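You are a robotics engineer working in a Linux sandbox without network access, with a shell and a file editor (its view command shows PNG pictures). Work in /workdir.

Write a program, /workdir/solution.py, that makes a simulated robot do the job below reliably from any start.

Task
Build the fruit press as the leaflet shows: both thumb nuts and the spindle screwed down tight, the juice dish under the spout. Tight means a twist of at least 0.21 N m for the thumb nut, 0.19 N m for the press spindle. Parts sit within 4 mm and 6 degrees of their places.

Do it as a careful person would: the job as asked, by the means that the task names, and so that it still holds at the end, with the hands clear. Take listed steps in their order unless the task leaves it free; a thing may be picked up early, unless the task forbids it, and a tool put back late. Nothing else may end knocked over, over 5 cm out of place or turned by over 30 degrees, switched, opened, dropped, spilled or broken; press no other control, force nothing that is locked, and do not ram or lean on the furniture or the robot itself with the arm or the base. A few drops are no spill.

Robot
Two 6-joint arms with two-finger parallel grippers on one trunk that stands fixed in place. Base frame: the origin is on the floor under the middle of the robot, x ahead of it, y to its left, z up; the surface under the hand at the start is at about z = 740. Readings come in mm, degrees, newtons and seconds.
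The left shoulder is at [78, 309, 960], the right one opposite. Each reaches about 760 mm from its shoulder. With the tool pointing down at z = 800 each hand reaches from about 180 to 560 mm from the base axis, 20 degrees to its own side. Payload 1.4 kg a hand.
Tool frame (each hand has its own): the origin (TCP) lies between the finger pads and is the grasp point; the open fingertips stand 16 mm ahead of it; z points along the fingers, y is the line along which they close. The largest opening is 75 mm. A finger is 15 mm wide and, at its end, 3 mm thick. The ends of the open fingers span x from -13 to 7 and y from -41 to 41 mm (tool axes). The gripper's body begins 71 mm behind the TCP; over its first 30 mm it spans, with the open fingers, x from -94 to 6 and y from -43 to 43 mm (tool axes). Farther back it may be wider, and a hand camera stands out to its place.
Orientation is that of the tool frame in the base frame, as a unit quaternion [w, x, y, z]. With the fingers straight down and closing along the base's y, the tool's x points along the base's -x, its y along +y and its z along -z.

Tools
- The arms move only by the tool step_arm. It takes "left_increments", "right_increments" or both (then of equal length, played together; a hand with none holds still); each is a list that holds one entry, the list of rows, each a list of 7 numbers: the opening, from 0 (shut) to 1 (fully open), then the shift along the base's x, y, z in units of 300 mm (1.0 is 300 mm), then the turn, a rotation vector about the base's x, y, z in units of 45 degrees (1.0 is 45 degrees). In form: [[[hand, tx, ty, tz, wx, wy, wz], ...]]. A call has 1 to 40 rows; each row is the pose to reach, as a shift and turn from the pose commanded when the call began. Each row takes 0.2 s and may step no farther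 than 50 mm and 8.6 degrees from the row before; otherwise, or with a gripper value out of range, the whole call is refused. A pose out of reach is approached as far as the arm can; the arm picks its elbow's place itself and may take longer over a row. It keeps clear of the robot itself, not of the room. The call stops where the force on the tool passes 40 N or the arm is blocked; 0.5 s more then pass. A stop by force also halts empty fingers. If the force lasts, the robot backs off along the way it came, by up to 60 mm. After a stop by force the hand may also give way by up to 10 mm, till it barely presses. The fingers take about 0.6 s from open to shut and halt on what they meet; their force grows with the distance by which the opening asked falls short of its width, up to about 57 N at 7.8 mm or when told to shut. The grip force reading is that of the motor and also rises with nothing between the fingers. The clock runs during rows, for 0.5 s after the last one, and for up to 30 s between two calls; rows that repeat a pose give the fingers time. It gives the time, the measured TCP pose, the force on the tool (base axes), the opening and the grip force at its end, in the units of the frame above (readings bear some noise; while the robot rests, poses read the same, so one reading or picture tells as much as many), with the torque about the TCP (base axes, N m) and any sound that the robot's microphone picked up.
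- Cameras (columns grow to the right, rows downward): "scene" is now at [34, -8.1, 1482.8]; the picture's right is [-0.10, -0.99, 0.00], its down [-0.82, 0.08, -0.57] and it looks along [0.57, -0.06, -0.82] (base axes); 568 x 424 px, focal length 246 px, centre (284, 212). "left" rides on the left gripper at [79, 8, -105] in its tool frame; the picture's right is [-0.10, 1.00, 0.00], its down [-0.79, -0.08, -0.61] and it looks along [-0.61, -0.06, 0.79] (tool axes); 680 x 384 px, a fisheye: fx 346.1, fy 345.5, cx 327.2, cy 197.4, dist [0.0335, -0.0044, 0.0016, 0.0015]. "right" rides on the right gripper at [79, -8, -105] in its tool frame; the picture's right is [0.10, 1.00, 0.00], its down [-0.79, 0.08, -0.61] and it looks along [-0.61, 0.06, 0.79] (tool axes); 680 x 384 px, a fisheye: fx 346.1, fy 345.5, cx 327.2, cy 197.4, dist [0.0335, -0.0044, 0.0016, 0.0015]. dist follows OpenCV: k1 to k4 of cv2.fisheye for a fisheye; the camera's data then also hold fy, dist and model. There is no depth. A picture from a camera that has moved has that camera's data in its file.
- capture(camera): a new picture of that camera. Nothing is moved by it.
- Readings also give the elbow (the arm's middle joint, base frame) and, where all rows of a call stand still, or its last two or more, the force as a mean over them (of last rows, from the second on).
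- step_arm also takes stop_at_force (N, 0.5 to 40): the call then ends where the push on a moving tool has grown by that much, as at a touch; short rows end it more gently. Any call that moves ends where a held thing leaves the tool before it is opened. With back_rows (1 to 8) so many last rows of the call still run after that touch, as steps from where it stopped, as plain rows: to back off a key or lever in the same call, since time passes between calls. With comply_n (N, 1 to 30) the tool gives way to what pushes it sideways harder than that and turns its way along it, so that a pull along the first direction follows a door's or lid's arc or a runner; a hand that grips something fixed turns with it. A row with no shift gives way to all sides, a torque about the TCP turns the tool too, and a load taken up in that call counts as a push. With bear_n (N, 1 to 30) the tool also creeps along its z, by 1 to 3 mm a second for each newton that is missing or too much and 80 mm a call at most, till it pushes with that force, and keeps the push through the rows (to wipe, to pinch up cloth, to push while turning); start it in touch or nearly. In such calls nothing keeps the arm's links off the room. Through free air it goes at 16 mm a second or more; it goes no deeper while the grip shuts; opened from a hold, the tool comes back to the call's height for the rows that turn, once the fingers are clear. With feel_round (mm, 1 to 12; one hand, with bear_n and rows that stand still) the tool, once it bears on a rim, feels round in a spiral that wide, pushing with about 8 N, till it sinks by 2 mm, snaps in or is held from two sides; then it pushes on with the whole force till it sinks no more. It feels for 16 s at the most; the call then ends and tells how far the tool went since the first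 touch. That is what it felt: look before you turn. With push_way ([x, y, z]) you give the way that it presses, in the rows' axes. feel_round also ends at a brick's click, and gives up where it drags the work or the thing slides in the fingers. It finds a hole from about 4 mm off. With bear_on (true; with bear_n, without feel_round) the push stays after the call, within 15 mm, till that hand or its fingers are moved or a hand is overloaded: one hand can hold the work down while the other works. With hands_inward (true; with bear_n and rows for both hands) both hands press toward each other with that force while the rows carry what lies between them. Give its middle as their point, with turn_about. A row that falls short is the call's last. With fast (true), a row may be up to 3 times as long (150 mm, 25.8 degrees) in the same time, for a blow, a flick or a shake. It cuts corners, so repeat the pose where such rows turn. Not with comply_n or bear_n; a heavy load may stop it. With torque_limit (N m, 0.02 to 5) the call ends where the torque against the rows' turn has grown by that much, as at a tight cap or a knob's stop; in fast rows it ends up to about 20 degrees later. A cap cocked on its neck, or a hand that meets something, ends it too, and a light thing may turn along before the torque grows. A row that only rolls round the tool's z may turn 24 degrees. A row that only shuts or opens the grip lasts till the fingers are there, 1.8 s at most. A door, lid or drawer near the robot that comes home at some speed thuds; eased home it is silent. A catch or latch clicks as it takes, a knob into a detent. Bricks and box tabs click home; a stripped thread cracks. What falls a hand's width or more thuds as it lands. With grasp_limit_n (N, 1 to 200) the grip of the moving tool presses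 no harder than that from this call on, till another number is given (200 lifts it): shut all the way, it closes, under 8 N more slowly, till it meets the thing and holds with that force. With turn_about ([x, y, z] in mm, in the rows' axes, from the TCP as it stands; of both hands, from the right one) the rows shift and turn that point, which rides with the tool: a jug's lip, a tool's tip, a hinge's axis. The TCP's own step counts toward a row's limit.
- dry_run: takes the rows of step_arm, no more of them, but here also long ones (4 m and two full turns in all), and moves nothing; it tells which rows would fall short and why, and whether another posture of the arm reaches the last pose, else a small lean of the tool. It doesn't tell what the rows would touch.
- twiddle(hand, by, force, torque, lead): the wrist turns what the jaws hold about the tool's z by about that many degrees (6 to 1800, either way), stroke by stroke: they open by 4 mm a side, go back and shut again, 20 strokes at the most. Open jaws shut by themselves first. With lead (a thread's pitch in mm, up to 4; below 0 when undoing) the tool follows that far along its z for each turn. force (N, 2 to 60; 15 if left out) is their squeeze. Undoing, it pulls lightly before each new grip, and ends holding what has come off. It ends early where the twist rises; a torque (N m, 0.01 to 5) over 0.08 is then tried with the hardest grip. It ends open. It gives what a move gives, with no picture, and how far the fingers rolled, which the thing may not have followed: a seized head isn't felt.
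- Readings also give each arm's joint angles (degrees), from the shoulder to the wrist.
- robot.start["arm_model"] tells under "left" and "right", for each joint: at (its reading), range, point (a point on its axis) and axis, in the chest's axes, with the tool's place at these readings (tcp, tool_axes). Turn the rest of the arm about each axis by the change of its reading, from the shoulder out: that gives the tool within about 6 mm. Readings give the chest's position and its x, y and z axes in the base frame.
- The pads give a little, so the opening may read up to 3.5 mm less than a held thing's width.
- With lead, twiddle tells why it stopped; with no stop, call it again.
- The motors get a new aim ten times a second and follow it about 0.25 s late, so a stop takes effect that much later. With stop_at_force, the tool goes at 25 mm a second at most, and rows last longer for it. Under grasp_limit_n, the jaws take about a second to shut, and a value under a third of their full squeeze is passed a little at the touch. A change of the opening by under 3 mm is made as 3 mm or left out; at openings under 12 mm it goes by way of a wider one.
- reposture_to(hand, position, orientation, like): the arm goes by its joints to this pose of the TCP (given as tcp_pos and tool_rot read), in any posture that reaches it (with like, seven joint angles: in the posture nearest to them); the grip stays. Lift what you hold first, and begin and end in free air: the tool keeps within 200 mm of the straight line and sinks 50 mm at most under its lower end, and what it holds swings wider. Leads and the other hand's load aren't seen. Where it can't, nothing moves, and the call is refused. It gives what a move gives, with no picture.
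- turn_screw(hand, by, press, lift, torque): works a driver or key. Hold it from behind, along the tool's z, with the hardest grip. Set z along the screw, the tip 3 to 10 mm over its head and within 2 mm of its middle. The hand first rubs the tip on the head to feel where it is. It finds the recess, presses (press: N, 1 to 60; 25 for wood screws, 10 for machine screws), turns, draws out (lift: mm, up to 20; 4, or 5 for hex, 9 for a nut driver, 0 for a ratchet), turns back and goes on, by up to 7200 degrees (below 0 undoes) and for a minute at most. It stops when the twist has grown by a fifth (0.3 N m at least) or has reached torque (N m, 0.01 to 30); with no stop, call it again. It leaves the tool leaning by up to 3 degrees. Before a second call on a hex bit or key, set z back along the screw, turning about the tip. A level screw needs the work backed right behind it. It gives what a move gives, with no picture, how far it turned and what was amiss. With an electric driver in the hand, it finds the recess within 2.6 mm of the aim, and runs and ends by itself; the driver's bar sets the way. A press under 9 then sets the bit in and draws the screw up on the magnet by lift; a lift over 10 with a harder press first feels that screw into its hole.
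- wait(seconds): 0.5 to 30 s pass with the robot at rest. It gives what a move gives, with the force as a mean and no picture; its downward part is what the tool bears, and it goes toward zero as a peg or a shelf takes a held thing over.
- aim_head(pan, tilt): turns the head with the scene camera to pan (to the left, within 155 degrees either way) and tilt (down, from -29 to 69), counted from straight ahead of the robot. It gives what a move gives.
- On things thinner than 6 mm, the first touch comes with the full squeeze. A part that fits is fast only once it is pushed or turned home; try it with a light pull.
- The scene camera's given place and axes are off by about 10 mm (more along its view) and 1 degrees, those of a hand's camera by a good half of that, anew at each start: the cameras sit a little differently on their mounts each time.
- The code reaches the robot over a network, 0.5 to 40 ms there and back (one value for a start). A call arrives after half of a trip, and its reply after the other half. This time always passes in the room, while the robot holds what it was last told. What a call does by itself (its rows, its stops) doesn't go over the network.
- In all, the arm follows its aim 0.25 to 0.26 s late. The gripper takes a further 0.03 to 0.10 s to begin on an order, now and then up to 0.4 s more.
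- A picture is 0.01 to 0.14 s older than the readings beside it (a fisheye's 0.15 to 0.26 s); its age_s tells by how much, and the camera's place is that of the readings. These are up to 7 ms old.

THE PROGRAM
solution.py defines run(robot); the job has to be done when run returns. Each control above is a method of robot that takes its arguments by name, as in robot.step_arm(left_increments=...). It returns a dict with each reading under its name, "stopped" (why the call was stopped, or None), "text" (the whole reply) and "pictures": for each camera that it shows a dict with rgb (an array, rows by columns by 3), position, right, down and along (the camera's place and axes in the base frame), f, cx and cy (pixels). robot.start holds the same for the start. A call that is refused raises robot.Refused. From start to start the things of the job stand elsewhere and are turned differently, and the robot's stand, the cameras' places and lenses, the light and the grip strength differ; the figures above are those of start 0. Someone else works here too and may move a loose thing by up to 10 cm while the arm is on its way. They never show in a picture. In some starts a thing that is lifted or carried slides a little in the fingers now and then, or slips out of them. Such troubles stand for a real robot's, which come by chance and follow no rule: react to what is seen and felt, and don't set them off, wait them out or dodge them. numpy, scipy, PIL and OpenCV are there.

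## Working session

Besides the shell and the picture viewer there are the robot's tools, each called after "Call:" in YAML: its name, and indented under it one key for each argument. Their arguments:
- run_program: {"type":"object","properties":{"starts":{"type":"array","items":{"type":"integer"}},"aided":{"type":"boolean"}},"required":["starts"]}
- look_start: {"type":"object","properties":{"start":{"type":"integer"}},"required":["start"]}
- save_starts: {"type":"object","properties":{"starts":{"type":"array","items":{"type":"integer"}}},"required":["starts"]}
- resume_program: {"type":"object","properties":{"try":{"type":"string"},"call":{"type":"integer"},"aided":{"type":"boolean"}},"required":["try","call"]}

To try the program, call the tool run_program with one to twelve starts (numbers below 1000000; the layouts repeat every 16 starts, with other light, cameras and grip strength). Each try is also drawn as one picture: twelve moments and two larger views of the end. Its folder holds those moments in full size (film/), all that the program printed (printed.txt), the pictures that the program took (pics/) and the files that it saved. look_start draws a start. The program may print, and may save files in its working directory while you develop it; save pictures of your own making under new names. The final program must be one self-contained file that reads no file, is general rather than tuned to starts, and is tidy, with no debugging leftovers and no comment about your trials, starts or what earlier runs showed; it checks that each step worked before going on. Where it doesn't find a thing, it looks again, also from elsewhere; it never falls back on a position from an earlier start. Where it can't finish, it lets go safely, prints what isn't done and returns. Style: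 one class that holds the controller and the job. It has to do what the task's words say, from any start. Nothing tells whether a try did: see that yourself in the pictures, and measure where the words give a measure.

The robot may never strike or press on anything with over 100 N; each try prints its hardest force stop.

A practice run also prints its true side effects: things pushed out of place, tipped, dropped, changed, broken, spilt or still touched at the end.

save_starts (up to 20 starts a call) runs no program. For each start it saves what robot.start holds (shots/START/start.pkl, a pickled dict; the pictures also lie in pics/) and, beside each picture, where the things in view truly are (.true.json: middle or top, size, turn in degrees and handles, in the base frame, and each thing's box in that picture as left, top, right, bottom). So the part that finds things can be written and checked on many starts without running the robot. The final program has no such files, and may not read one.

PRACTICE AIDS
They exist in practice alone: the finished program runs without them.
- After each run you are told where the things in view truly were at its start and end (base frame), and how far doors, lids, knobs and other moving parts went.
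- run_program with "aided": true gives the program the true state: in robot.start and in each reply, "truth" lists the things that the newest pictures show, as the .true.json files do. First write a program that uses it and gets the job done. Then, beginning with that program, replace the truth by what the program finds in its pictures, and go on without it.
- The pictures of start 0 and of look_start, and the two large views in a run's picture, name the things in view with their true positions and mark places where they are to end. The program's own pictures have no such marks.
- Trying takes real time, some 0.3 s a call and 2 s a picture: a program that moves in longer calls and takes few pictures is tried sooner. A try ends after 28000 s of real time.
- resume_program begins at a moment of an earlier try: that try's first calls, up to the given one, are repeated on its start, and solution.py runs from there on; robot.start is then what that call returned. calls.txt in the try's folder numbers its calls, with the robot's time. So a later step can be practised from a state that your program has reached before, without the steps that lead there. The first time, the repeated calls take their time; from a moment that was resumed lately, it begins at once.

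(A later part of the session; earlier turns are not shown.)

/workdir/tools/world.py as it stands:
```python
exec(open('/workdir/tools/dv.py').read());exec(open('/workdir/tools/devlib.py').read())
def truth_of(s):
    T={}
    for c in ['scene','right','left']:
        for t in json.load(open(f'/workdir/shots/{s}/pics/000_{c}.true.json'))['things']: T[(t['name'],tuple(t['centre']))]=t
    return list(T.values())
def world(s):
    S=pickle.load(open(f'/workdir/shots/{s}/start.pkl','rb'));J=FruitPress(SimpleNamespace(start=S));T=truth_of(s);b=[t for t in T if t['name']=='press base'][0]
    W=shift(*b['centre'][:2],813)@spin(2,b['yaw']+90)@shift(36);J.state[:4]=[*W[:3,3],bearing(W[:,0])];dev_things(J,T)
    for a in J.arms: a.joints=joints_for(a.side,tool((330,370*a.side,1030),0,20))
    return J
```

Call:
run_program:
  starts: [32,33,34,35,37,38,41,46]

```text
start 32: the program ran to its end; ended at 1744 s after 890 calls; force stops 0; side effects: none; picture: runs/040_start32/film.png
truly, at the start (base frame, mm): press base middle [480.0, -47.0, 836.0], turned -89.0 degrees; beech stave middle [580.0, 358.0, 787.0], turned -87.0 degrees; beech stave middle [583.0, 308.0, 787.0], turned -87.0 degrees; beech stave middle [585.0, 258.0, 787.0], turned -87.0 degrees; beech stave middle [587.0, 208.0, 787.0], turned -87.0 degrees; beech stave middle [590.0, 158.0, 787.0], turned -87.0 degrees; beech stave middle [515.0, 355.0, 787.0], turned -87.0 degrees; beech stave middle [518.0, 305.0, 787.0], turned -87.0 degrees; beech stave middle [520.0, 255.0, 787.0], turned -87.0 degrees; beech stave middle [522.0, 205.0, 787.0], turned -87.0 degrees; beech stave middle [525.0, 155.0, 787.0], turned -87.0 degrees; steel hoop middle [403.0, 200.0, 752.0], turned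 -87.0 degrees; pressing plate middle [538.0, -270.0, 789.0], turned -90.0 degrees; cross beam middle [343.0, -340.0, 753.0], turned -90.0 degrees; juice dish middle [408.0, 438.0, 756.0], turned -65.0 degrees; thumb nut middle [300.0, -164.0, 749.0], turned 96.0 degrees
truly, at the end (base frame, mm): press base middle [480.0, -47.0, 836.0], turned -89.0 degrees; beech stave middle [555.0, -75.0, 843.0], turned -125.0 degrees; beech stave middle [474.0, -18.0, 843.0], turned -124.0 degrees; beech stave middle [531.0, -93.0, 843.0], turned -161.0 degrees; beech stave middle [563.0, -46.0, 843.0], turned -89.0 degrees; beech stave middle [465.0, -48.0, 842.0], turned -89.0 degrees; beech stave middle [554.0, -17.0, 843.0], turned 126.0 degrees; beech stave middle [475.0, -77.0, 842.0], turned -53.0 degrees; beech stave middle [500.0, -95.0, 842.0], turned -17.0 degrees; beech stave middle [498.0, 0.0, 842.0], turned 19.0 degrees; beech stave middle [529.0, 1.0, 842.0], turned -17.0 degrees; steel hoop middle [511.0, -45.0, 881.0], turned -97.0 degrees; pressing plate middle [513.0, -45.0, 858.0], turned -83.0 degrees; cross beam middle [514.0, -47.0, 913.0], turned -89.0 degrees; juice dish middle [406.0, -48.0, 771.0], turned -123.0 degrees; thumb nut middle [517.0, -152.0, 930.0], turned 135.0 degrees
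The fruit press is built.

start 33: the program ran to its end; ended at 2000 s after 975 calls; force stops 0; side effects: none; picture: runs/040_start33/film.png
truly, at the start (base frame, mm): press base middle [487.0, -35.0, 836.0], turned -94.0 degrees; beech stave middle [573.0, 357.0, 787.0], turned -89.0 degrees; beech stave middle [573.0, 307.0, 787.0], turned -89.0 degrees; beech stave middle [574.0, 257.0, 787.0], turned -89.0 degrees; beech stave middle [575.0, 207.0, 787.0], turned -89.0 degrees; beech stave middle [575.0, 157.0, 787.0], turned -89.0 degrees; beech stave middle [508.0, 357.0, 787.0], turned -89.0 degrees; beech stave middle [508.0, 307.0, 787.0], turned -89.0 degrees; beech stave middle [509.0, 257.0, 787.0], turned -89.0 degrees; beech stave middle [510.0, 207.0, 787.0], turned -89.0 degrees; beech stave middle [510.0, 157.0, 787.0], turned -89.0 degrees; steel hoop middle [390.0, 206.0, 752.0], turned -89.0 degrees; pressing plate middle [538.0, -270.0, 789.0], turned -90.0 degrees; cross beam middle [343.0, -340.0, 753.0], turned -90.0 degrees; juice dish middle [409.0, 362.0, 761.0], turned 60.0 degrees; thumb nut middle [442.0, -240.0, 754.0], turned -23.0 degrees
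truly, at the end (base frame, mm): press base middle [487.0, -35.0, 836.0], turned -94.0 degrees; beech stave middle [472.0, -34.0, 842.0], turned -94.0 degrees; beech stave middle [533.0, -86.0, 842.0], turned -167.0 degrees; beech stave middle [560.0, -70.0, 842.0], turned -130.0 degrees; beech stave middle [571.0, -41.0, 842.0], turned -94.0 degrees; beech stave middle [483.0, -5.0, 842.0], turned -129.0 degrees; beech stave middle [503.0, -84.0, 842.0], turned 159.0 degrees; beech stave middle [480.0, -64.0, 842.0], turned 122.0 degrees; beech stave middle [565.0, -11.0, 842.0], turned -58.0 degrees; beech stave middle [509.0, 12.0, 842.0], turned 14.0 degrees; beech stave middle [541.0, 9.0, 842.0], turned -22.0 degrees; steel hoop middle [521.0, -37.0, 880.0], turned -154.0 degrees; pressing plate middle [520.0, -37.0, 858.0], turned -93.0 degrees; cross beam middle [521.0, -38.0, 913.0], turned -94.0 degrees; juice dish middle [409.0, 362.0, 761.0], turned 60.0 degrees; thumb nut middle [514.0, -142.0, 930.0], turned -72.0 degrees
Trying again: the spindle does not sit in its place.
Trying again: no spindle is to be seen.
Trying again: no spindle is to be seen.
Trying again: no spindle is to be seen.
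Trying again: no spindle is to be seen.
The press is not finished: no spindle is to be seen.

start 34: the program ran to its end; ended at 5386 s after 2738 calls; force stops 0; side effects: none; picture: runs/040_start34/film.png
truly, at the start (base frame, mm): press base middle [507.0, 20.0, 836.0], turned -92.0 degrees; beech stave middle [576.0, 418.0, 787.0], turned -90.0 degrees; beech stave middle [576.0, 368.0, 787.0], turned -90.0 degrees; beech stave middle [576.0, 318.0, 787.0], turned -90.0 degrees; beech stave middle [576.0, 268.0, 787.0], turned -90.0 degrees; beech stave middle [576.0, 218.0, 787.0], turned -90.0 degrees; beech stave middle [511.0, 418.0, 787.0], turned -90.0 degrees; beech stave middle [511.0, 368.0, 787.0], turned -90.0 degrees; beech stave middle [511.0, 318.0, 787.0], turned -90.0 degrees; beech stave middle [511.0, 268.0, 787.0], turned -90.0 degrees; beech stave middle [511.0, 218.0, 787.0], turned -90.0 degrees; steel hoop middle [391.0, 268.0, 752.0], turned -90.0 degrees; pressing plate middle [538.0, -220.0, 789.0], turned -90.0 degrees; cross beam middle [343.0, -290.0, 753.0], turned -90.0 degrees; juice dish middle [374.0, 419.0, 761.0], turned -144.0 degrees; thumb nut middle [416.0, -169.0, 754.0], turned -87.0 degrees
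truly, at the end (base frame, mm): press base middle [507.0, 20.0, 836.0], turned -92.0 degrees; beech stave middle [501.0, -9.0, 842.0], turned -56.0 degrees; beech stave middle [503.0, 50.0, 842.0], turned -128.0 degrees; beech stave middle [556.0, -29.0, 842.0], turned -164.0 degrees; beech stave middle [582.0, -12.0, 842.0], turned -128.0 degrees; beech stave middle [592.0, 17.0, 842.0], turned -92.0 degrees; beech stave middle [529.0, 67.0, 842.0], turned -164.0 degrees; beech stave middle [560.0, 66.0, 842.0], turned 160.0 degrees; beech stave middle [584.0, 47.0, 842.0], turned 124.0 degrees; beech stave middle [525.0, -28.0, 842.0], turned -20.0 degrees; beech stave middle [471.0, 122.0, 759.0], turned -51.0 degrees; steel hoop middle [391.0, 268.0, 752.0], turned -90.0 degrees; pressing plate middle [538.0, -220.0, 789.0], turned -90.0 degrees; cross beam middle [343.0, -290.0, 753.0], turned -90.0 degrees; juice dish middle [374.0, 419.0, 761.0], turned -144.0 degrees; thumb nut middle [416.0, -169.0, 754.0], turned -87.0 degrees
Trying again: the left arm was stopped on its way.
Trying again: no grip suits the stave.
Trying again: no stave is to be seen.
Trying again: no stave is to be seen.
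Trying again: no stave is to be seen.
Trying again: no stave is to be seen.
Trying again: no stave is to be seen.
The press is not finished: no stave is to be seen.

start 35: the program ran to its end; ended at 2027 s after 950 calls; force stops 0; side effects: none; picture: runs/040_start35/film.png
truly, at the start (base frame, mm): press base middle [420.0, -39.0, 836.0], turned -97.0 degrees; beech stave middle [518.0, 360.0, 787.0], turned -90.0 degrees; beech stave middle [518.0, 310.0, 787.0], turned -90.0 degrees; beech stave middle [518.0, 260.0, 787.0], turned -90.0 degrees; beech stave middle [518.0, 210.0, 787.0], turned -90.0 degrees; beech stave middle [518.0, 160.0, 787.0], turned -90.0 degrees; beech stave middle [453.0, 360.0, 787.0], turned -90.0 degrees; beech stave middle [453.0, 310.0, 787.0], turned -90.0 degrees; beech stave middle [453.0, 260.0, 787.0], turned -90.0 degrees; beech stave middle [453.0, 210.0, 787.0], turned -90.0 degrees; beech stave middle [453.0, 160.0, 787.0], turned -90.0 degrees; steel hoop middle [350.0, 202.0, 752.0], turned -157.0 degrees; pressing plate middle [507.0, -274.0, 789.0], turned -90.0 degrees; cross beam middle [312.0, -346.0, 753.0], turned -90.0 degrees; juice dish middle [287.0, 345.0, 761.0], turned -169.0 degrees; thumb nut middle [406.0, -234.0, 754.0], turned 23.0 degrees
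truly, at the end (base frame, mm): press base middle [420.0, -39.0, 836.0], turned -97.0 degrees; beech stave middle [404.0, -37.0, 842.0], turned 83.0 degrees; beech stave middle [491.0, -77.0, 842.0], turned -133.0 degrees; beech stave middle [464.0, -92.0, 842.0], turned -169.0 degrees; beech stave middle [411.0, -68.0, 842.0], turned -61.0 degrees; beech stave middle [433.0, -89.0, 842.0], turned -25.0 degrees; beech stave middle [504.0, -49.0, 842.0], turned 83.0 degrees; beech stave middle [498.0, -19.0, 842.0], turned 119.0 degrees; beech stave middle [418.0, -9.0, 842.0], turned 47.0 degrees; beech stave middle [444.0, 6.0, 842.0], turned 11.0 degrees; beech stave middle [475.0, 2.0, 842.0], turned -25.0 degrees; steel hoop middle [455.0, -44.0, 880.0], turned -44.0 degrees; pressing plate middle [453.0, -43.0, 858.0], turned -92.0 degrees; cross beam middle [455.0, -43.0, 913.0], turned -97.0 degrees; juice dish middle [348.0, -31.0, 771.0], turned 31.0 degrees; thumb nut middle [442.0, -148.0, 930.0], turned 94.0 degrees
Trying again: the hoop does not go in.
Trying again: the fingers missed the pressing plate.
The fruit press is built.

start 37: the program ran to its end; ended at 1632 s after 762 calls; force stops 0; side effects: none; picture: runs/040_start37/film.png
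truly, at the start (base frame, mm): press base middle [439.0, -93.0, 836.0], turned 179.0 degrees; beech stave middle [516.0, 310.0, 787.0], turned -89.0 degrees; beech stave middle [517.0, 260.0, 787.0], turned -89.0 degrees; beech stave middle [518.0, 210.0, 787.0], turned -89.0 degrees; beech stave middle [519.0, 160.0, 787.0], turned -89.0 degrees; beech stave middle [520.0, 110.0, 787.0], turned -89.0 degrees; beech stave middle [451.0, 309.0, 787.0], turned -89.0 degrees; beech stave middle [452.0, 259.0, 787.0], turned -89.0 degrees; beech stave middle [453.0, 209.0, 787.0], turned -89.0 degrees; beech stave middle [454.0, 159.0, 787.0], turned -89.0 degrees; beech stave middle [455.0, 109.0, 787.0], turned -89.0 degrees; steel hoop middle [334.0, 157.0, 752.0], turned -89.0 degrees; pressing plate middle [488.0, -320.0, 789.0], turned -90.0 degrees; cross beam middle [293.0, -390.0, 753.0], turned -90.0 degrees; juice dish middle [309.0, 274.0, 761.0], turned -161.0 degrees; thumb nut middle [229.0, -444.0, 749.0], turned -55.0 degrees
truly, at the end (base frame, mm): press base middle [439.0, -93.0, 836.0], turned 179.0 degrees; beech stave middle [410.0, -87.0, 842.0], turned -145.0 degrees; beech stave middle [408.0, -168.0, 842.0], turned -37.0 degrees; beech stave middle [439.0, -78.0, 842.0], turned -1.0 degrees; beech stave middle [486.0, -113.0, 842.0], turned -73.0 degrees; beech stave middle [485.0, -144.0, 842.0], turned -110.0 degrees; beech stave middle [468.0, -89.0, 842.0], turned 143.0 degrees; beech stave middle [391.0, -143.0, 842.0], turned -73.0 degrees; beech stave middle [391.0, -112.0, 842.0], turned -109.0 degrees; beech stave middle [438.0, -178.0, 842.0], turned -1.0 degrees; beech stave middle [467.0, -169.0, 842.0], turned -145.0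 degrees; steel hoop middle [437.0, -129.0, 880.0], turned 83.0 degrees; pressing plate middle [439.0, -127.0, 858.0], turned -122.0 degrees; cross beam middle [439.0, -129.0, 913.0], turned -1.0 degrees; juice dish middle [309.0, 274.0, 761.0], turned -161.0 degrees; thumb nut middle [229.0, -444.0, 749.0], turned -55.0 degrees
Trying again: a pose is out of reach.
Trying again: no grip suits the thumb nut.
Trying again: no grip suits the thumb nut.
Trying again: no grip suits the thumb nut.
Trying again: no grip suits the thumb nut.
Trying again: no grip suits the thumb nut.
The press is not finished: no grip suits the thumb nut.

start 38: the program ran to its end; ended at 1043 s after 515 calls; force stops 0; side effects: press hoop is still touched; press stave2 does not stay where it was left; press hoop does not stay where it was left; press stave1 does not stay where it was left; picture: runs/040_start38/film.png
truly, at the start (base frame, mm): press base middle [499.0, -8.0, 836.0], turned -6.0 degrees; beech stave middle [576.0, 420.0, 787.0], turned -89.0 degrees; beech stave middle [577.0, 370.0, 787.0], turned -89.0 degrees; beech stave middle [578.0, 320.0, 787.0], turned -89.0 degrees; beech stave middle [579.0, 270.0, 787.0], turned -89.0 degrees; beech stave middle [581.0, 220.0, 787.0], turned -89.0 degrees; beech stave middle [511.0, 419.0, 787.0], turned -89.0 degrees; beech stave middle [512.0, 369.0, 787.0], turned -89.0 degrees; beech stave middle [513.0, 319.0, 787.0], turned -89.0 degrees; beech stave middle [514.0, 269.0, 787.0], turned -89.0 degrees; beech stave middle [516.0, 219.0, 787.0], turned -89.0 degrees; steel hoop middle [384.0, 250.0, 752.0], turned -34.0 degrees; pressing plate middle [533.0, -231.0, 789.0], turned 42.0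 degrees; cross beam middle [343.0, -290.0, 753.0], turned -90.0 degrees; juice dish middle [347.0, 426.0, 761.0], turned 78.0 degrees; thumb nut middle [282.0, -307.0, 749.0], turned 111.0 degrees
truly, at the end (base frame, mm): press base middle [488.0, -16.0, 836.0], turned -13.0 degrees; beech stave middle [488.0, -28.0, 843.0], turned 167.0 degrees; beech stave middle [464.0, -21.0, 846.0], turned 131.0 degrees; beech stave middle [475.0, 64.0, 842.0], turned -156.0 degrees; beech stave middle [451.0, 15.0, 843.0], turned -146.0 degrees; beech stave middle [539.0, -7.0, 842.0], turned -121.0 degrees; beech stave middle [516.0, -27.0, 842.0], turned -156.0 degrees; beech stave middle [546.0, 23.0, 842.0], turned 95.0 degrees; beech stave middle [506.0, 68.0, 842.0], turned 168.0 degrees; beech stave middle [442.0, -12.0, 835.0], turned -65.0 degrees; beech stave middle [533.0, 52.0, 843.0], turned -48.0 degrees; steel hoop middle [422.0, -5.0, 828.0], turned 59.0 degrees; pressing plate middle [533.0, -231.0, 789.0], turned 42.0 degrees; cross beam middle [343.0, -290.0, 753.0], turned -90.0 degrees; thumb nut middle [282.0, -307.0, 749.0], turned 111.0 degrees; thumb nut middle [436.0, -272.0, 754.0], turned 5.0 degrees
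Trying again: the hoop does not go in.
Trying again: the hoop does not go in.
Trying again: row 1 steps farther than a row can; nothing moved.
Trying again: row 1 steps farther than a row can; nothing moved.
Trying again: row 1 steps farther than a row can; nothing moved.
The press is not finished: row 1 steps farther than a row can; nothing moved.
A hand could not be cleared: row 1 steps farther than a row can; nothing moved.
A hand could not be cleared: row 1 steps farther than a row can; nothing moved.

start 41: the program ran to its end; ended at 1876 s after 928 calls; force stops 0; side effects: none; picture: runs/040_start41/film.png
truly, at the start (base frame, mm): press base middle [451.0, -33.0, 836.0], turned -87.0 degrees; beech stave middle [568.0, 360.0, 787.0], turned -90.0 degrees; beech stave middle [568.0, 310.0, 787.0], turned -90.0 degrees; beech stave middle [568.0, 260.0, 787.0], turned -90.0 degrees; beech stave middle [568.0, 210.0, 787.0], turned -90.0 degrees; beech stave middle [568.0, 160.0, 787.0], turned -90.0 degrees; beech stave middle [503.0, 360.0, 787.0], turned -90.0 degrees; beech stave middle [503.0, 310.0, 787.0], turned -90.0 degrees; beech stave middle [503.0, 260.0, 787.0], turned -90.0 degrees; beech stave middle [503.0, 210.0, 787.0], turned -90.0 degrees; beech stave middle [503.0, 160.0, 787.0], turned -90.0 degrees; steel hoop middle [383.0, 210.0, 752.0], turned -90.0 degrees; pressing plate middle [553.0, -289.0, 789.0], turned -95.0 degrees; cross beam middle [353.0, -343.0, 753.0], turned -95.0 degrees; juice dish middle [406.0, 438.0, 756.0], turned -145.0 degrees; thumb nut middle [454.0, -262.0, 754.0], turned 145.0 degrees
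truly, at the end (base frame, mm): press base middle [451.0, -33.0, 836.0], turned -87.0 degrees; beech stave middle [436.0, -34.0, 842.0], turned -87.0 degrees; beech stave middle [535.0, -29.0, 842.0], turned -87.0 degrees; beech stave middle [444.0, -4.0, 842.0], turned -122.0 degrees; beech stave middle [504.0, -78.0, 842.0], turned -159.0 degrees; beech stave middle [468.0, 15.0, 842.0], turned -159.0 degrees; beech stave middle [447.0, -63.0, 842.0], turned 130.0 degrees; beech stave middle [525.0, 0.0, 842.0], turned -51.0 degrees; beech stave middle [473.0, -80.0, 842.0], turned -15.0 degrees; beech stave middle [499.0, 17.0, 842.0], turned -15.0 degrees; steel hoop middle [485.0, -32.0, 880.0], turned 172.0 degrees; pressing plate middle [486.0, -30.0, 858.0], turned -91.0 degrees; cross beam middle [486.0, -31.0, 913.0], turned -87.0 degrees; juice dish middle [406.0, 438.0, 756.0], turned -145.0 degrees; thumb nut middle [491.0, -136.0, 930.0], turned 162.0 degrees; thumb nut middle [480.0, 73.0, 930.0], turned 135.0 degrees
Trying again: the spindle is not where it was.
Trying again: no grip suits the spindle.
Trying again: no spindle is to be seen.
Trying again: no grip suits the spindle.
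Trying again: no spindle is to be seen.
The press is not finished: no spindle is to be seen.

start 46: the program ran to its end; ended at 1749 s after 877 calls; force stops 0; side effects: none; picture: runs/040_start46/film.png
truly, at the start (base frame, mm): press base middle [486.0, 11.0, 836.0], turned -85.0 degrees; beech stave middle [568.0, 410.0, 787.0], turned -90.0 degrees; beech stave middle [568.0, 360.0, 787.0], turned -90.0 degrees; beech stave middle [568.0, 310.0, 787.0], turned -90.0 degrees; beech stave middle [568.0, 260.0, 787.0], turned -90.0 degrees; beech stave middle [568.0, 210.0, 787.0], turned -90.0 degrees; beech stave middle [503.0, 410.0, 787.0], turned -90.0 degrees; beech stave middle [503.0, 360.0, 787.0], turned -90.0 degrees; beech stave middle [503.0, 310.0, 787.0], turned -90.0 degrees; beech stave middle [503.0, 260.0, 787.0], turned -90.0 degrees; beech stave middle [503.0, 210.0, 787.0], turned -90.0 degrees; steel hoop middle [383.0, 260.0, 752.0], turned -90.0 degrees; pressing plate middle [538.0, -238.0, 789.0], turned -91.0 degrees; cross beam middle [342.0, -303.0, 753.0], turned -91.0 degrees; juice dish middle [445.0, 487.0, 756.0], turned -118.0 degrees; thumb nut middle [282.0, -222.0, 749.0], turned -171.0 degrees
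truly, at the end (base frame, mm): press base middle [486.0, 11.0, 836.0], turned -85.0 degrees; beech stave middle [471.0, 10.0, 842.0], turned -84.0 degrees; beech stave middle [571.0, 19.0, 842.0], turned -85.0 degrees; beech stave middle [541.0, -31.0, 842.0], turned -157.0 degrees; beech stave middle [564.0, -10.0, 842.0], turned -121.0 degrees; beech stave middle [478.0, 40.0, 842.0], turned -120.0 degrees; beech stave middle [501.0, 61.0, 842.0], turned -157.0 degrees; beech stave middle [532.0, 64.0, 842.0], turned 166.0 degrees; beech stave middle [484.0, -18.0, 842.0], turned 132.0 degrees; beech stave middle [558.0, 48.0, 842.0], turned -48.0 degrees; beech stave middle [510.0, -34.0, 842.0], turned -13.0 degrees; steel hoop middle [520.0, 15.0, 880.0], turned 168.0 degrees; pressing plate middle [519.0, 16.0, 858.0], turned -73.0 degrees; cross beam middle [521.0, 14.0, 913.0], turned -85.0 degrees; juice dish middle [413.0, 5.0, 771.0], turned -171.0 degrees; thumb nut middle [511.0, 119.0, 930.0], turned 178.0 degrees
The fruit press is built.
```

```bash
cd /workdir && cp -r src src_bak3 && for s in 33 41; do echo "=== $s"; grep -n "spindle" runs/040_start$s/out.txt | cut -c1-220 | head -20; done; ls runs/040_start33
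```

```text
=== 33
27:hunt spindle 0.64/223
385:==  spindle right w 24 tilt 90.00 pinch [-18.   0.   0.] merits 7 7 at [0. 0.] t 1469.80
386:sight spindle 0.59 55 [-5.4  -0.63  1.17  9.2  -8.98  8.26] #163
387:sight spindle 0.29 24 [-1.87  0.01 -0.25 -0.82 -2.37 -1.21] #164
410:inspect spindle 0.20 38 [-1.4  0.6 -5.9 -1.5 -2.  -3.8] #174 #175
411:inspect spindle 0.20 39 [-0.4 -0.8 -4.5  1.3  0.2  7.7] #176 #177
412:TROUBLE the spindle does not sit in its place t 1550.50 #178 #179 #180 #181 #182 #183 #184 #185 #186 #187 #188
421:hunt spindle 0.43/149 0.36/72 0.34/73 0.34/75 #189 #190 #191
426:TROUBLE no spindle is to be seen t 1669.60 #201 #202 #203 #204 #205 #206 #207 #208
435:hunt spindle 0.61/66 0.42/142 0.43/40 0.28/63 #209 #210 #211
439:TROUBLE no spindle is to be seen t 1754.70 #218 #219 #220 #221 #222 #223 #224 #225
448:hunt spindle 0.42/146 0.34/36 0.29/32 0.26/29 #226 #227 #228
451:TROUBLE no spindle is to be seen t 1829.50 #232 #233 #234 #235 #236 #237 #238 #239
460:hunt spindle 0.47/161 0.39/109 0.33/72 0.27/75 #240 #241 #242
463:TROUBLE no spindle is to be seen t 1910.10 #246 #247 #248 #249 #250 #251 #252 #253
472:hunt spindle 0.59/67 0.42/134 0.40/36 0.26/57 #254 #255 #256
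476:TROUBLE no spindle is to be seen t 1995.50
=== 41
27:hunt spindle 0.74/231 0.44/141 0.37/92
342:==  spindle right w 24 tilt 90.00 pinch [-18.   0.   0.] merits 7 7 at [0. 0.] t 1407.70
343:sight spindle 0.00 0 [-0.06 -0.13 -0.    0.04 -0.08  0.03] #154
344:sight spindle 0.00 0 [-1.74  0.42 -0.37  2.35 -1.64 -0.44] #155
345:TROUBLE the spindle is not where it was t 1415.00 #156 #157 #158 #159 #160 #161 #162 #163 #164 #165 #166
354:hunt spindle 0.41/123 0.34/90 0.32/80 0.25/84 #167 #168 #169
357:==  spindle right w 24 tilt 90.00 pinch [-15. -11.   0.] merits 2.42 7 at [0. 0.] t 1498.80
358:sight spindle 0.42 40 [-0.83  7.16 -0.76 -5.37  6.97 -0.08] #170
359:sight spindle 0.61 54 [  5.41  10.7   -0.9  -12.95  34.01  -1.03] #171
360:TROUBLE no grip suits the spindle t 1502.50 #172 #173 #174 #175 #176 #177 #178 #179 #180 #181 #182
369:hunt spindle 0.40/130 0.33/94 0.31/85 0.31/67 #183 #184 #185
371:TROUBLE no spindle is to be seen t 1587.40 #186 #187 #188 #189 #190 #191 #192 #193
380:hunt spindle 0.58/172 0.34/64 0.27/74 0.23/67 #194 #195 #196
383:TROUBLE no grip suits the spindle t 1651.20 #197 #198 #199 #200 #201 #202 #203 #204 #205 #206 #207
392:hunt spindle 0.40/125 0.38/109 0.36/101 0.26/86 #208 #209 #210
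396:TROUBLE no spindle is to be seen t 1765.50 #217 #218 #219 #220 #221 #222 #223 #224
405:hunt spindle 0.57/119 0.43/130 0.39/67 0.41/25 #225 #226 #227
410:TROUBLE no spindle is to be seen t 1872.10
calls.txt
checks.pkl
film
film.png
out.txt
pics
printed.txt
shots.pkl
solution.py
```

View /workdir/runs/040_start32/film.png

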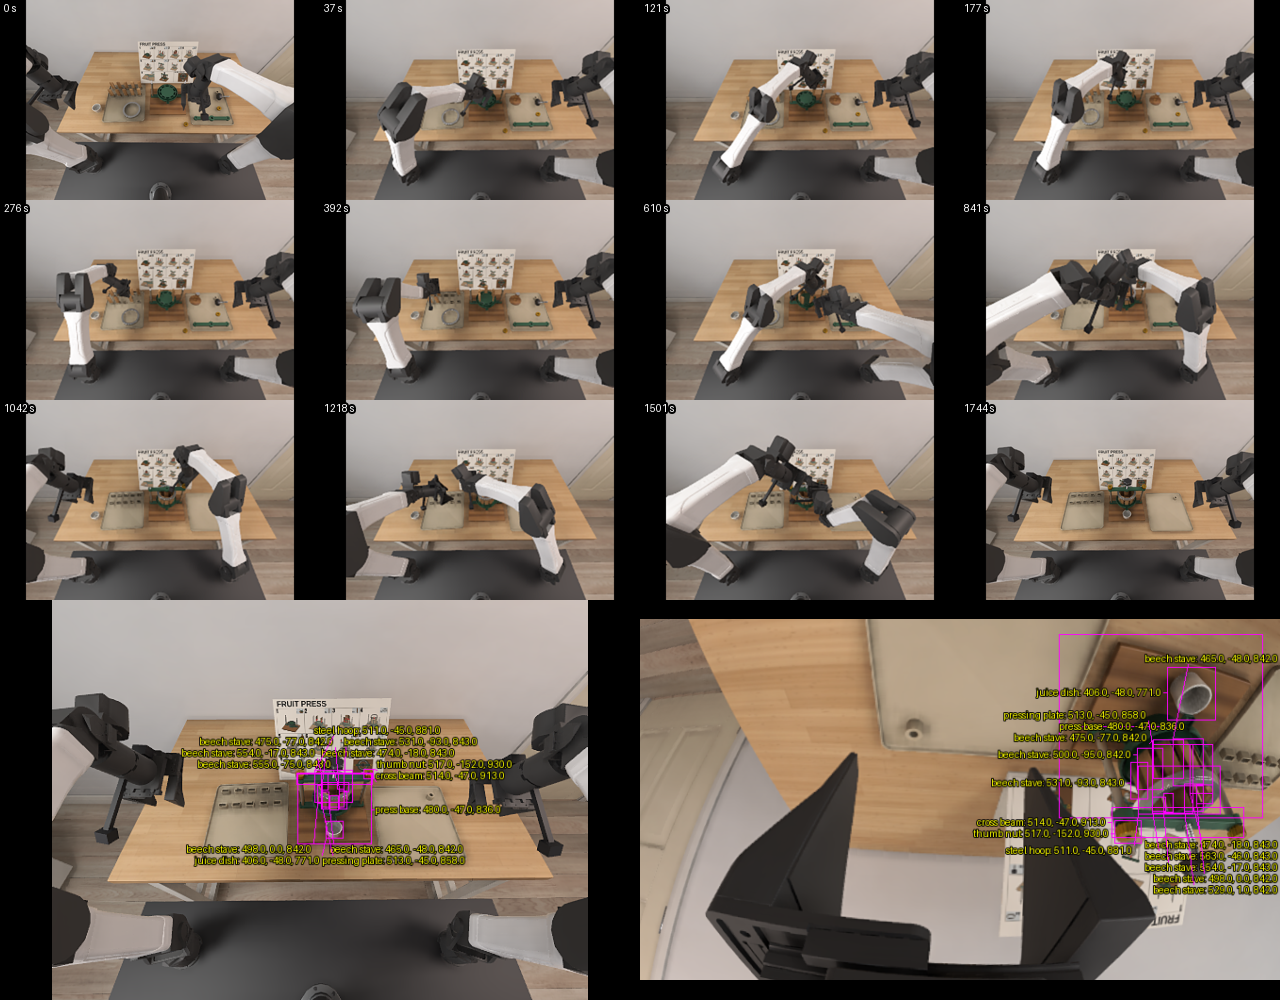

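```bash
cd /workdir && sed -n 385,412p runs/040_start33/out.txt | cut -c1-200; cat tools/sv.py; python tools/sv.py 040_start33 "[163,164,165,168,174,175,176,177,189]" 0.7 3
```

```text
==  spindle right w 24 tilt 90.00 pinch [-18.   0.   0.] merits 7 7 at [0. 0.] t 1469.80
sight spindle 0.59 55 [-5.4  -0.63  1.17  9.2  -8.98  8.26] #163
sight spindle 0.29 24 [-1.87  0.01 -0.25 -0.82 -2.37 -1.21] #164
 home [-0.16 -0.78 -0.48]
grasp [-1.1  1.  -0.5 -0.2  0.1 -0. ] w 22.00
 see r True 0.89 125 True 0.63 44 grip [-1.4 -1.4  1.8  2.8 -2.1 -4.4] sd [0.8 0.7 0.5] #165
 see l True 0.89 90 False 0.29 27 grip [-1.4 -1.4  1.8  2.8 -2.1 -4.4] sd [0.9 0.7 0.6] #166
 see l True 0.90 89 False 0.32 30 grip [-1.4 -1.4  1.8  2.8 -2.1 -4.4] sd [0.9 0.7 0.6] #167
 see r True 0.86 144 True 0.65 45 grip [-1.7 -1.6  2.   2.8 -2.2 -4.6] sd [0.7 0.5 0.4] #168
lined up [ 0.9 -2.  24.8 -0.2 -0.   0.1]
circled False [-0.3 -1.6 23.9 -0.2  0.  -0. ] trim [0. 0. 0.] F [0.3, 0.9, -1.7]
circled False [-0.5 -0.1 16.9  0.9 -0.8 -0.1] trim [0.25 1.29 0.  ] F [-2.5, -2.9, 1.0]
circled False [-0.2  0.2 16.9  1.2 -1.1 -0.2] trim [0.25 1.29 0.  ] F [-0.2, -1.9, 1.0]
 see r True 0.90 145 True 0.69 44 grip [-1.8 -1.5  2.2  2.8 -2.7 -4.7] sd [0.8 0.6 0.4] #169
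entered [ 0.2  0.3 16.9  1.1 -1.2  0.3] needs 16.75
 see l True 0.90 87 False 0.33 32 grip [-1.8 -1.5  2.2  2.8 -2.7 -4.7] sd [1.3 1.4 0.6] #170
 see l True 0.89 82 False 0.36 35 grip [-1.8 -1.5  2.2  2.8 -2.7 -4.7] sd [1.3 1.4 0.6] #171
 see r True 0.88 149 True 0.64 45 grip [-1.5 -1.4  1.8  2.3 -2.6 -5.1] sd [0.7 0.6 0.4] #172
lined up [-1.1 -1.8 25.  -0.9  0.8 -0.2]
circled False [-1.2 -1.9 23.3 -0.1  0.3 -0.2] trim [0. 0. 0.] F [-0.2, -1.9, 0.0]
circled False [-0.6 -0.1 17.1  1.3 -0.9 -0.3] trim [0.93 1.5  0.  ] F [1.1, 1.0, 0.8]
circled False [-0.2  0.4 16.4  1.8 -1.3 -0.3] trim [0.93 1.5  0.  ] F [-1.2, -0.5, 0.4]
 see r True 0.93 145 True 0.68 43 grip [-1.7 -1.4  2.   2.2 -2.4 -5.2] sd [0.8 0.6 0.4] #173
entered [ 0.3  0.8 16.6  1.6 -1.3 -0.5] needs 16.75
   [769 step_arm stopped=None] heard: thud
inspect spindle 0.20 38 [-1.4  0.6 -5.9 -1.5 -2.  -3.8] #174 #175
inspect spindle 0.20 39 [-0.4 -0.8 -4.5  1.3  0.2  7.7] #176 #177
TROUBLE the spindle does not sit in its place t 1550.50 #178 #179 #180 #181 #182 #183 #184 #185 #186 #187 #188
# sv.py run idx-list scale cols [crop radius mm-free]
exec(open('/workdir/tools/world.py').read())
S=pickle.load(open(glob.glob('runs/'+sys.argv[1]+'*/shots.pkl')[0],'rb'));ims=[]
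if len(sys.argv)<3: print([(i,s['tag'],s['arm'][0]) for i,s in enumerate(S)]);sys.exit()
for k in eval(sys.argv[2]):
    s=S[k];v=shot_view(s);it=[(PRESS,s['press'])]
    if s.get('held') is not None: it.append((KINDS[s['kind']].shape,s['held']))
    R=int(sys.argv[5]) if len(sys.argv)>5 else 0;crop=None
    if R: c=np.clip(project(v,it[-1][1][:3,3]),(R,min(R,192)),(680-R,max(384-R,192)));crop=(c[0]-R,c[1]-R,c[0]+R,c[1]+R)
    oth=[x for n,t in s['things'] for x in placed(KINDS[n].shape,t).solids]
    ims.append(draw(v,it if not os.environ.get('RAW') else [],float(sys.argv[3]),crop,oth,text='%d %s'%(k,s['tag'])))
sheet(ims,int(sys.argv[4]))
```

View /workdir/view/a.png

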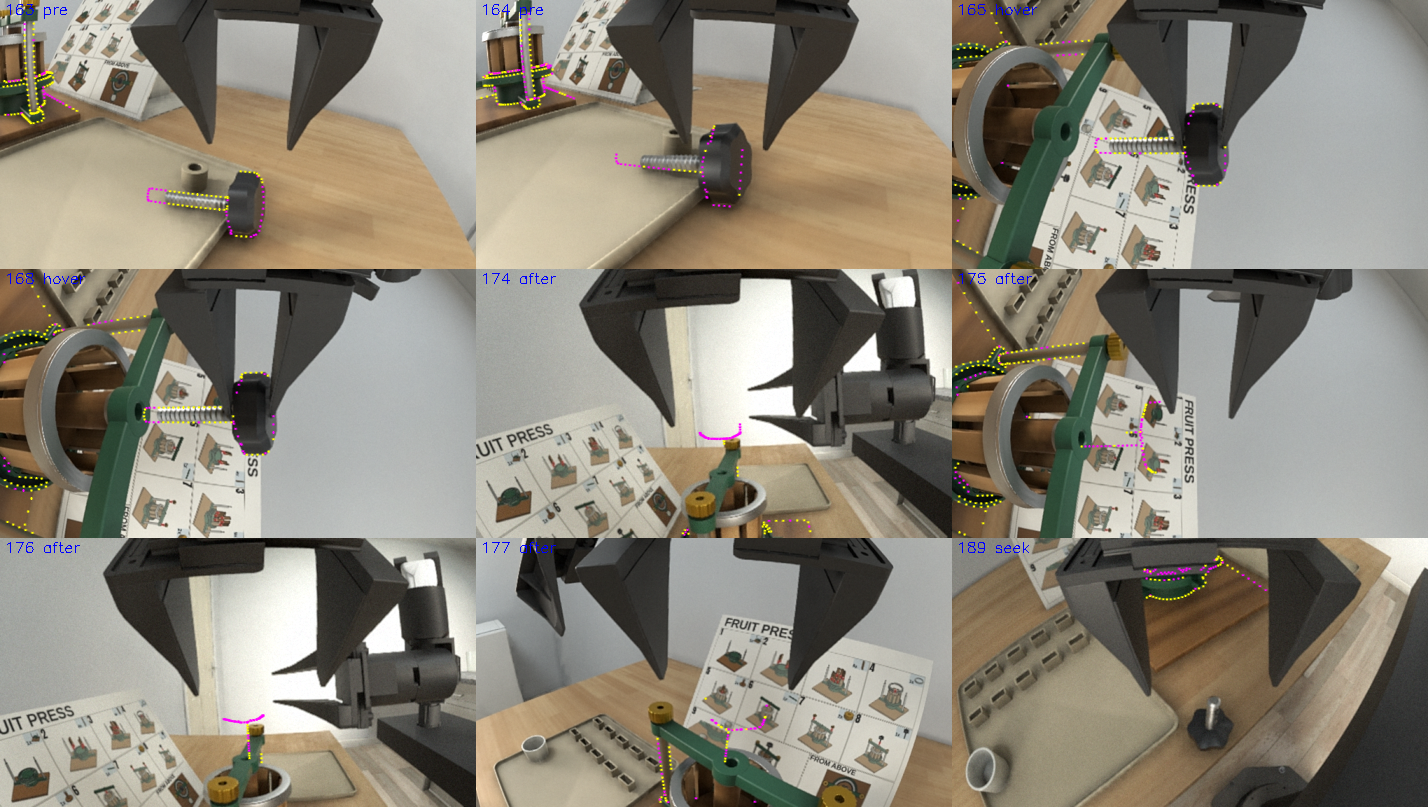

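```bash
cd /workdir && cat tools/world.py | head -60; python tools/sv.py 040_start33 "[164,165,166,168,169,173]" 1.9 3 125
```

```text
exec(open('/workdir/tools/dv.py').read());exec(open('/workdir/tools/devlib.py').read())
def truth_of(s):
    T={}
    for c in ['scene','right','left']:
        for t in json.load(open(f'/workdir/shots/{s}/pics/000_{c}.true.json'))['things']: T[(t['name'],tuple(t['centre']))]=t
    return list(T.values())
def world(s):
    S=pickle.load(open(f'/workdir/shots/{s}/start.pkl','rb'));J=FruitPress(SimpleNamespace(start=S));T=truth_of(s);b=[t for t in T if t['name']=='press base'][0]
    W=shift(*b['centre'][:2],813)@spin(2,b['yaw']+90)@shift(36);J.state[:4]=[*W[:3,3],bearing(W[:,0])];dev_things(J,T)
    for a in J.arms: a.joints=joints_for(a.side,tool((330,370*a.side,1030),0,20))
    return J
```

View /workdir/view/a.png

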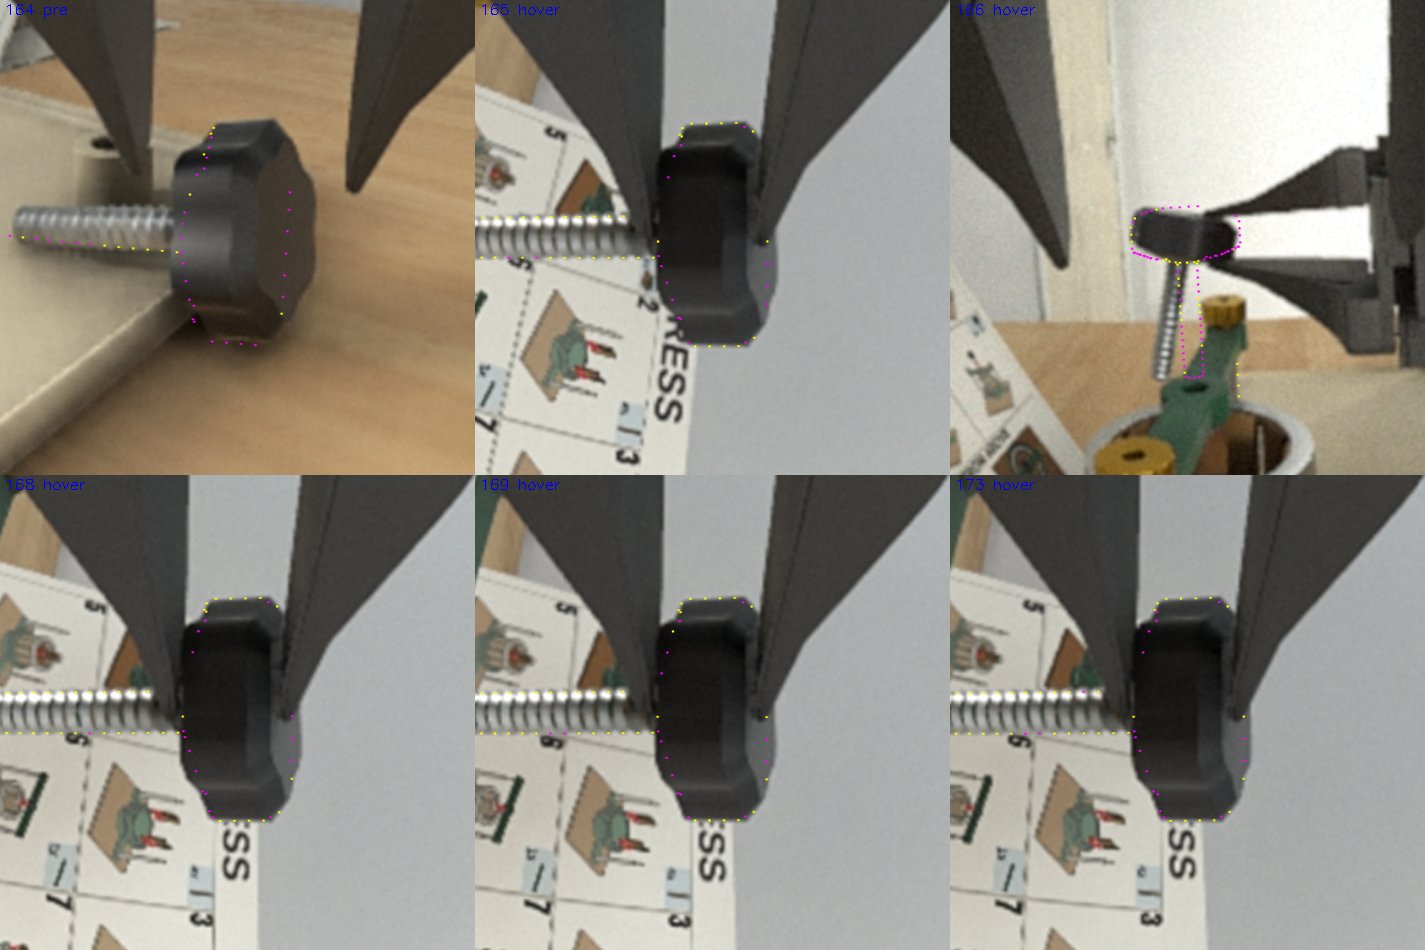

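```bash
cd /workdir && python tools/sv.py 040_start41 "[1,2,154,157,167,168,170,171,194]" 0.7 3; sed -n 342,360p runs/040_start41/out.txt | cut -c1-160 | grep -v "^hunt tray\|^   at\|pockets\|leaflet"; sed -n 27,28p runs/040_start41/out.txt
```

```text
==  spindle right w 24 tilt 90.00 pinch [-18.   0.   0.] merits 7 7 at [0. 0.] t 1407.70
sight spindle 0.00 0 [-0.06 -0.13 -0.    0.04 -0.08  0.03] #154
sight spindle 0.00 0 [-1.74  0.42 -0.37  2.35 -1.64 -0.44] #155
TROUBLE the spindle is not where it was t 1415.00 #156 #157 #158 #159 #160 #161 #162 #163 #164 #165 #166
hunt juice dish 0.94/163
hunt spindle 0.41/123 0.34/90 0.32/80 0.25/84 #167 #168 #169
closer 0.37 [(np.float64(0.73), 69), (np.float64(0.45), 41), (np.float64(0.55), 51)]
==  spindle right w 24 tilt 90.00 pinch [-15. -11.   0.] merits 2.42 7 at [0. 0.] t 1498.80
sight spindle 0.42 40 [-0.83  7.16 -0.76 -5.37  6.97 -0.08] #170
sight spindle 0.61 54 [  5.41  10.7   -0.9  -12.95  34.01  -1.03] #171
TROUBLE no grip suits the spindle t 1502.50 #172 #173 #174 #175 #176 #177 #178 #179 #180 #181 #182
hunt spindle 0.74/231 0.44/141 0.37/92
   at [ 463.1  -347.59  771.96] lean 88.49
```

View /workdir/view/a.png

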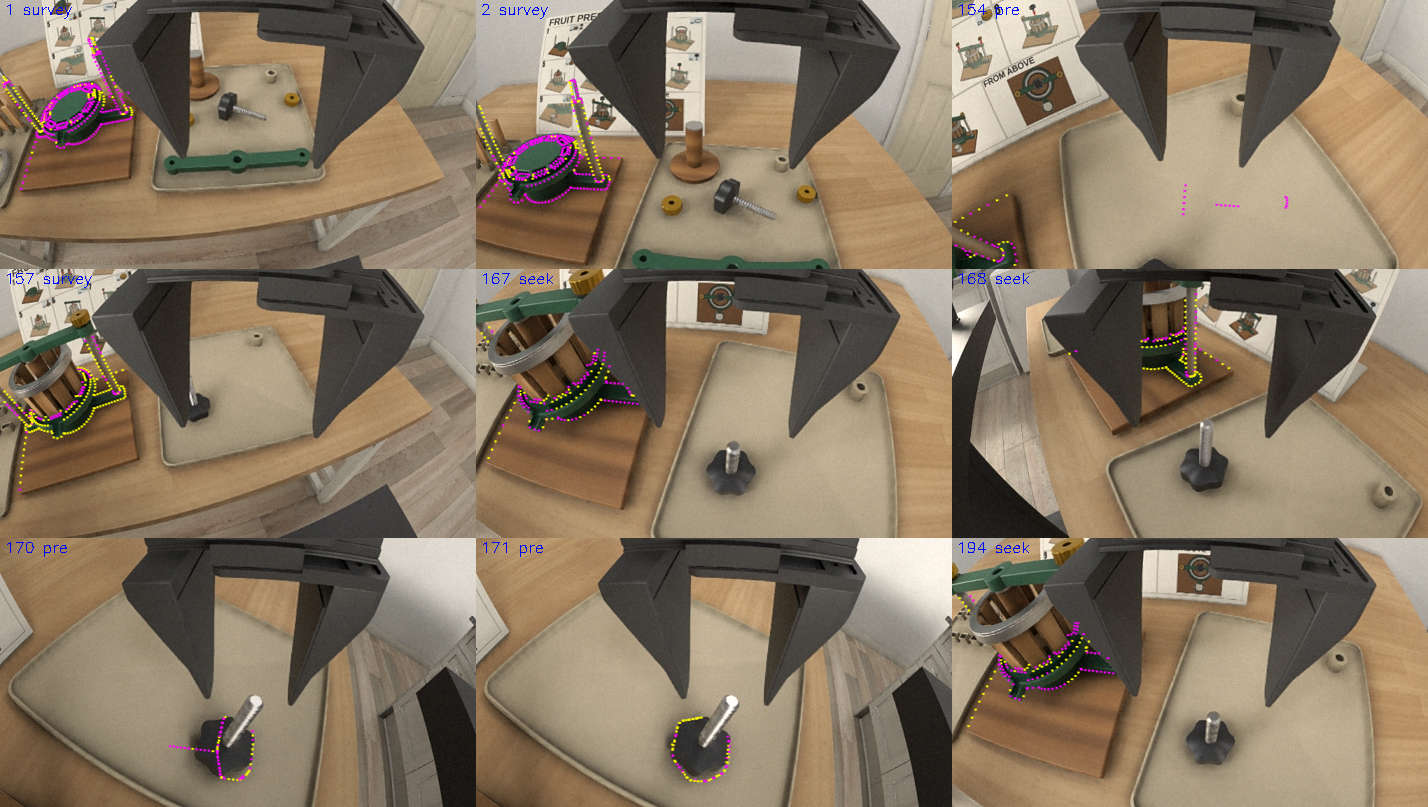

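```bash
cd /workdir && grep -n "^==\|^sight\|heard\|stopped=[^N]" runs/040_start41/out.txt | sed -n '/hoop/,$p' | cut -c1-150 | head -30; ls runs/040_start41/film runs/040_start41/pics | head -24
```

```text
211:==  hoop left w 13.50 tilt 40.00 pinch [ 0. 56. 16.] merits 6.25 1.57 at [0. 0.] t 690.90
212:sight hoop 1.00 96 [ 2.47 -0.86 -2.61  0.14 -0.17 -0.01] #105
213:sight hoop 0.98 87 [ 0.27 -0.83 -0.14 -0.01 -0.1   0.  ] #106
229:==  pressing plate right w 29 tilt 30.00 pinch [ 0.  0. 83.] merits 7 7 at [0. 0.] t 748.10
230:sight pressing plate 0.69 48 [ 1.51 -0.79 -1.19 -0.35  0.75 -0.17] #114
231:sight pressing plate 0.73 60 [ 1.19 -0.05 -0.63  0.02  0.21 -0.95] #115
246:==  cross beam right w 36 tilt 30.00 pinch [ 0.  0. 13.] merits 3.62 6.81 at [0. 0.] t 806.00
247:sight cross beam 0.94 85 [ 1.86 -4.4  -0.73  0.39 -0.34  0.7 ] #123
248:sight cross beam 0.84 76 [-0.47  0.   -0.47  0.01  0.13  0.06] #124
265:==  thumb nut right w 30 tilt 15.00 pinch [ 0.  0. 14.] merits 5.48 6.74 at [   0. -105.] t 864.40
266:sight thumb nut 0.86 36 [ 2.42 -0.49 -3.14 -0.13 -0.11 -0.22] #132
267:sight thumb nut 0.90 38 [ 0.26 -0.08  0.18 -0.27 -0.91 -0.41] #133
298:   [572 step_arm stopped=stopped in row 14 (right hand): the torque grew by the amount asked; the commanded pose is now the measured one] stopped 
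305:==  thumb nut right w 30 tilt 45.00 pinch [ 0.  0. 14.] merits 4.41 7 at [  0. 105.] t 1137.20
306:sight thumb nut 1.00 42 [-4.09  0.31 -4.2   0.4  -0.22 -0.11] #143
307:sight thumb nut 0.90 38 [ 0.4   0.03  0.47 -0.17  0.08 -0.62] #144
342:==  spindle right w 24 tilt 90.00 pinch [-18.   0.   0.] merits 7 7 at [0. 0.] t 1407.70
343:sight spindle 0.00 0 [-0.06 -0.13 -0.    0.04 -0.08  0.03] #154
344:sight spindle 0.00 0 [-1.74  0.42 -0.37  2.35 -1.64 -0.44] #155
357:==  spindle right w 24 tilt 90.00 pinch [-15. -11.   0.] merits 2.42 7 at [0. 0.] t 1498.80
358:sight spindle 0.42 40 [-0.83  7.16 -0.76 -5.37  6.97 -0.08] #170
359:sight spindle 0.61 54 [  5.41  10.7   -0.9  -12.95  34.01  -1.03] #171
runs/040_start41/film:
00_0s.png
01_38s.png
02_130s.png
03_193s.png
04_314s.png
05_442s.png
06_681s.png
07_940s.png
08_1161s.png
09_1358s.png
10_1676s.png
11_1876s.png

runs/040_start41/pics:
000_left.json
000_left.png
000_right.json
000_right.png
000_scene.json
000_scene.png
002_scene.json
002_scene.png
004_right.json
```

```bash
cd /workdir && RAW=1 python tools/sv.py 040_start41 "[114,115,123,124,132,133,143,144,154]" 0.6 3
```

```text
(no output)
```

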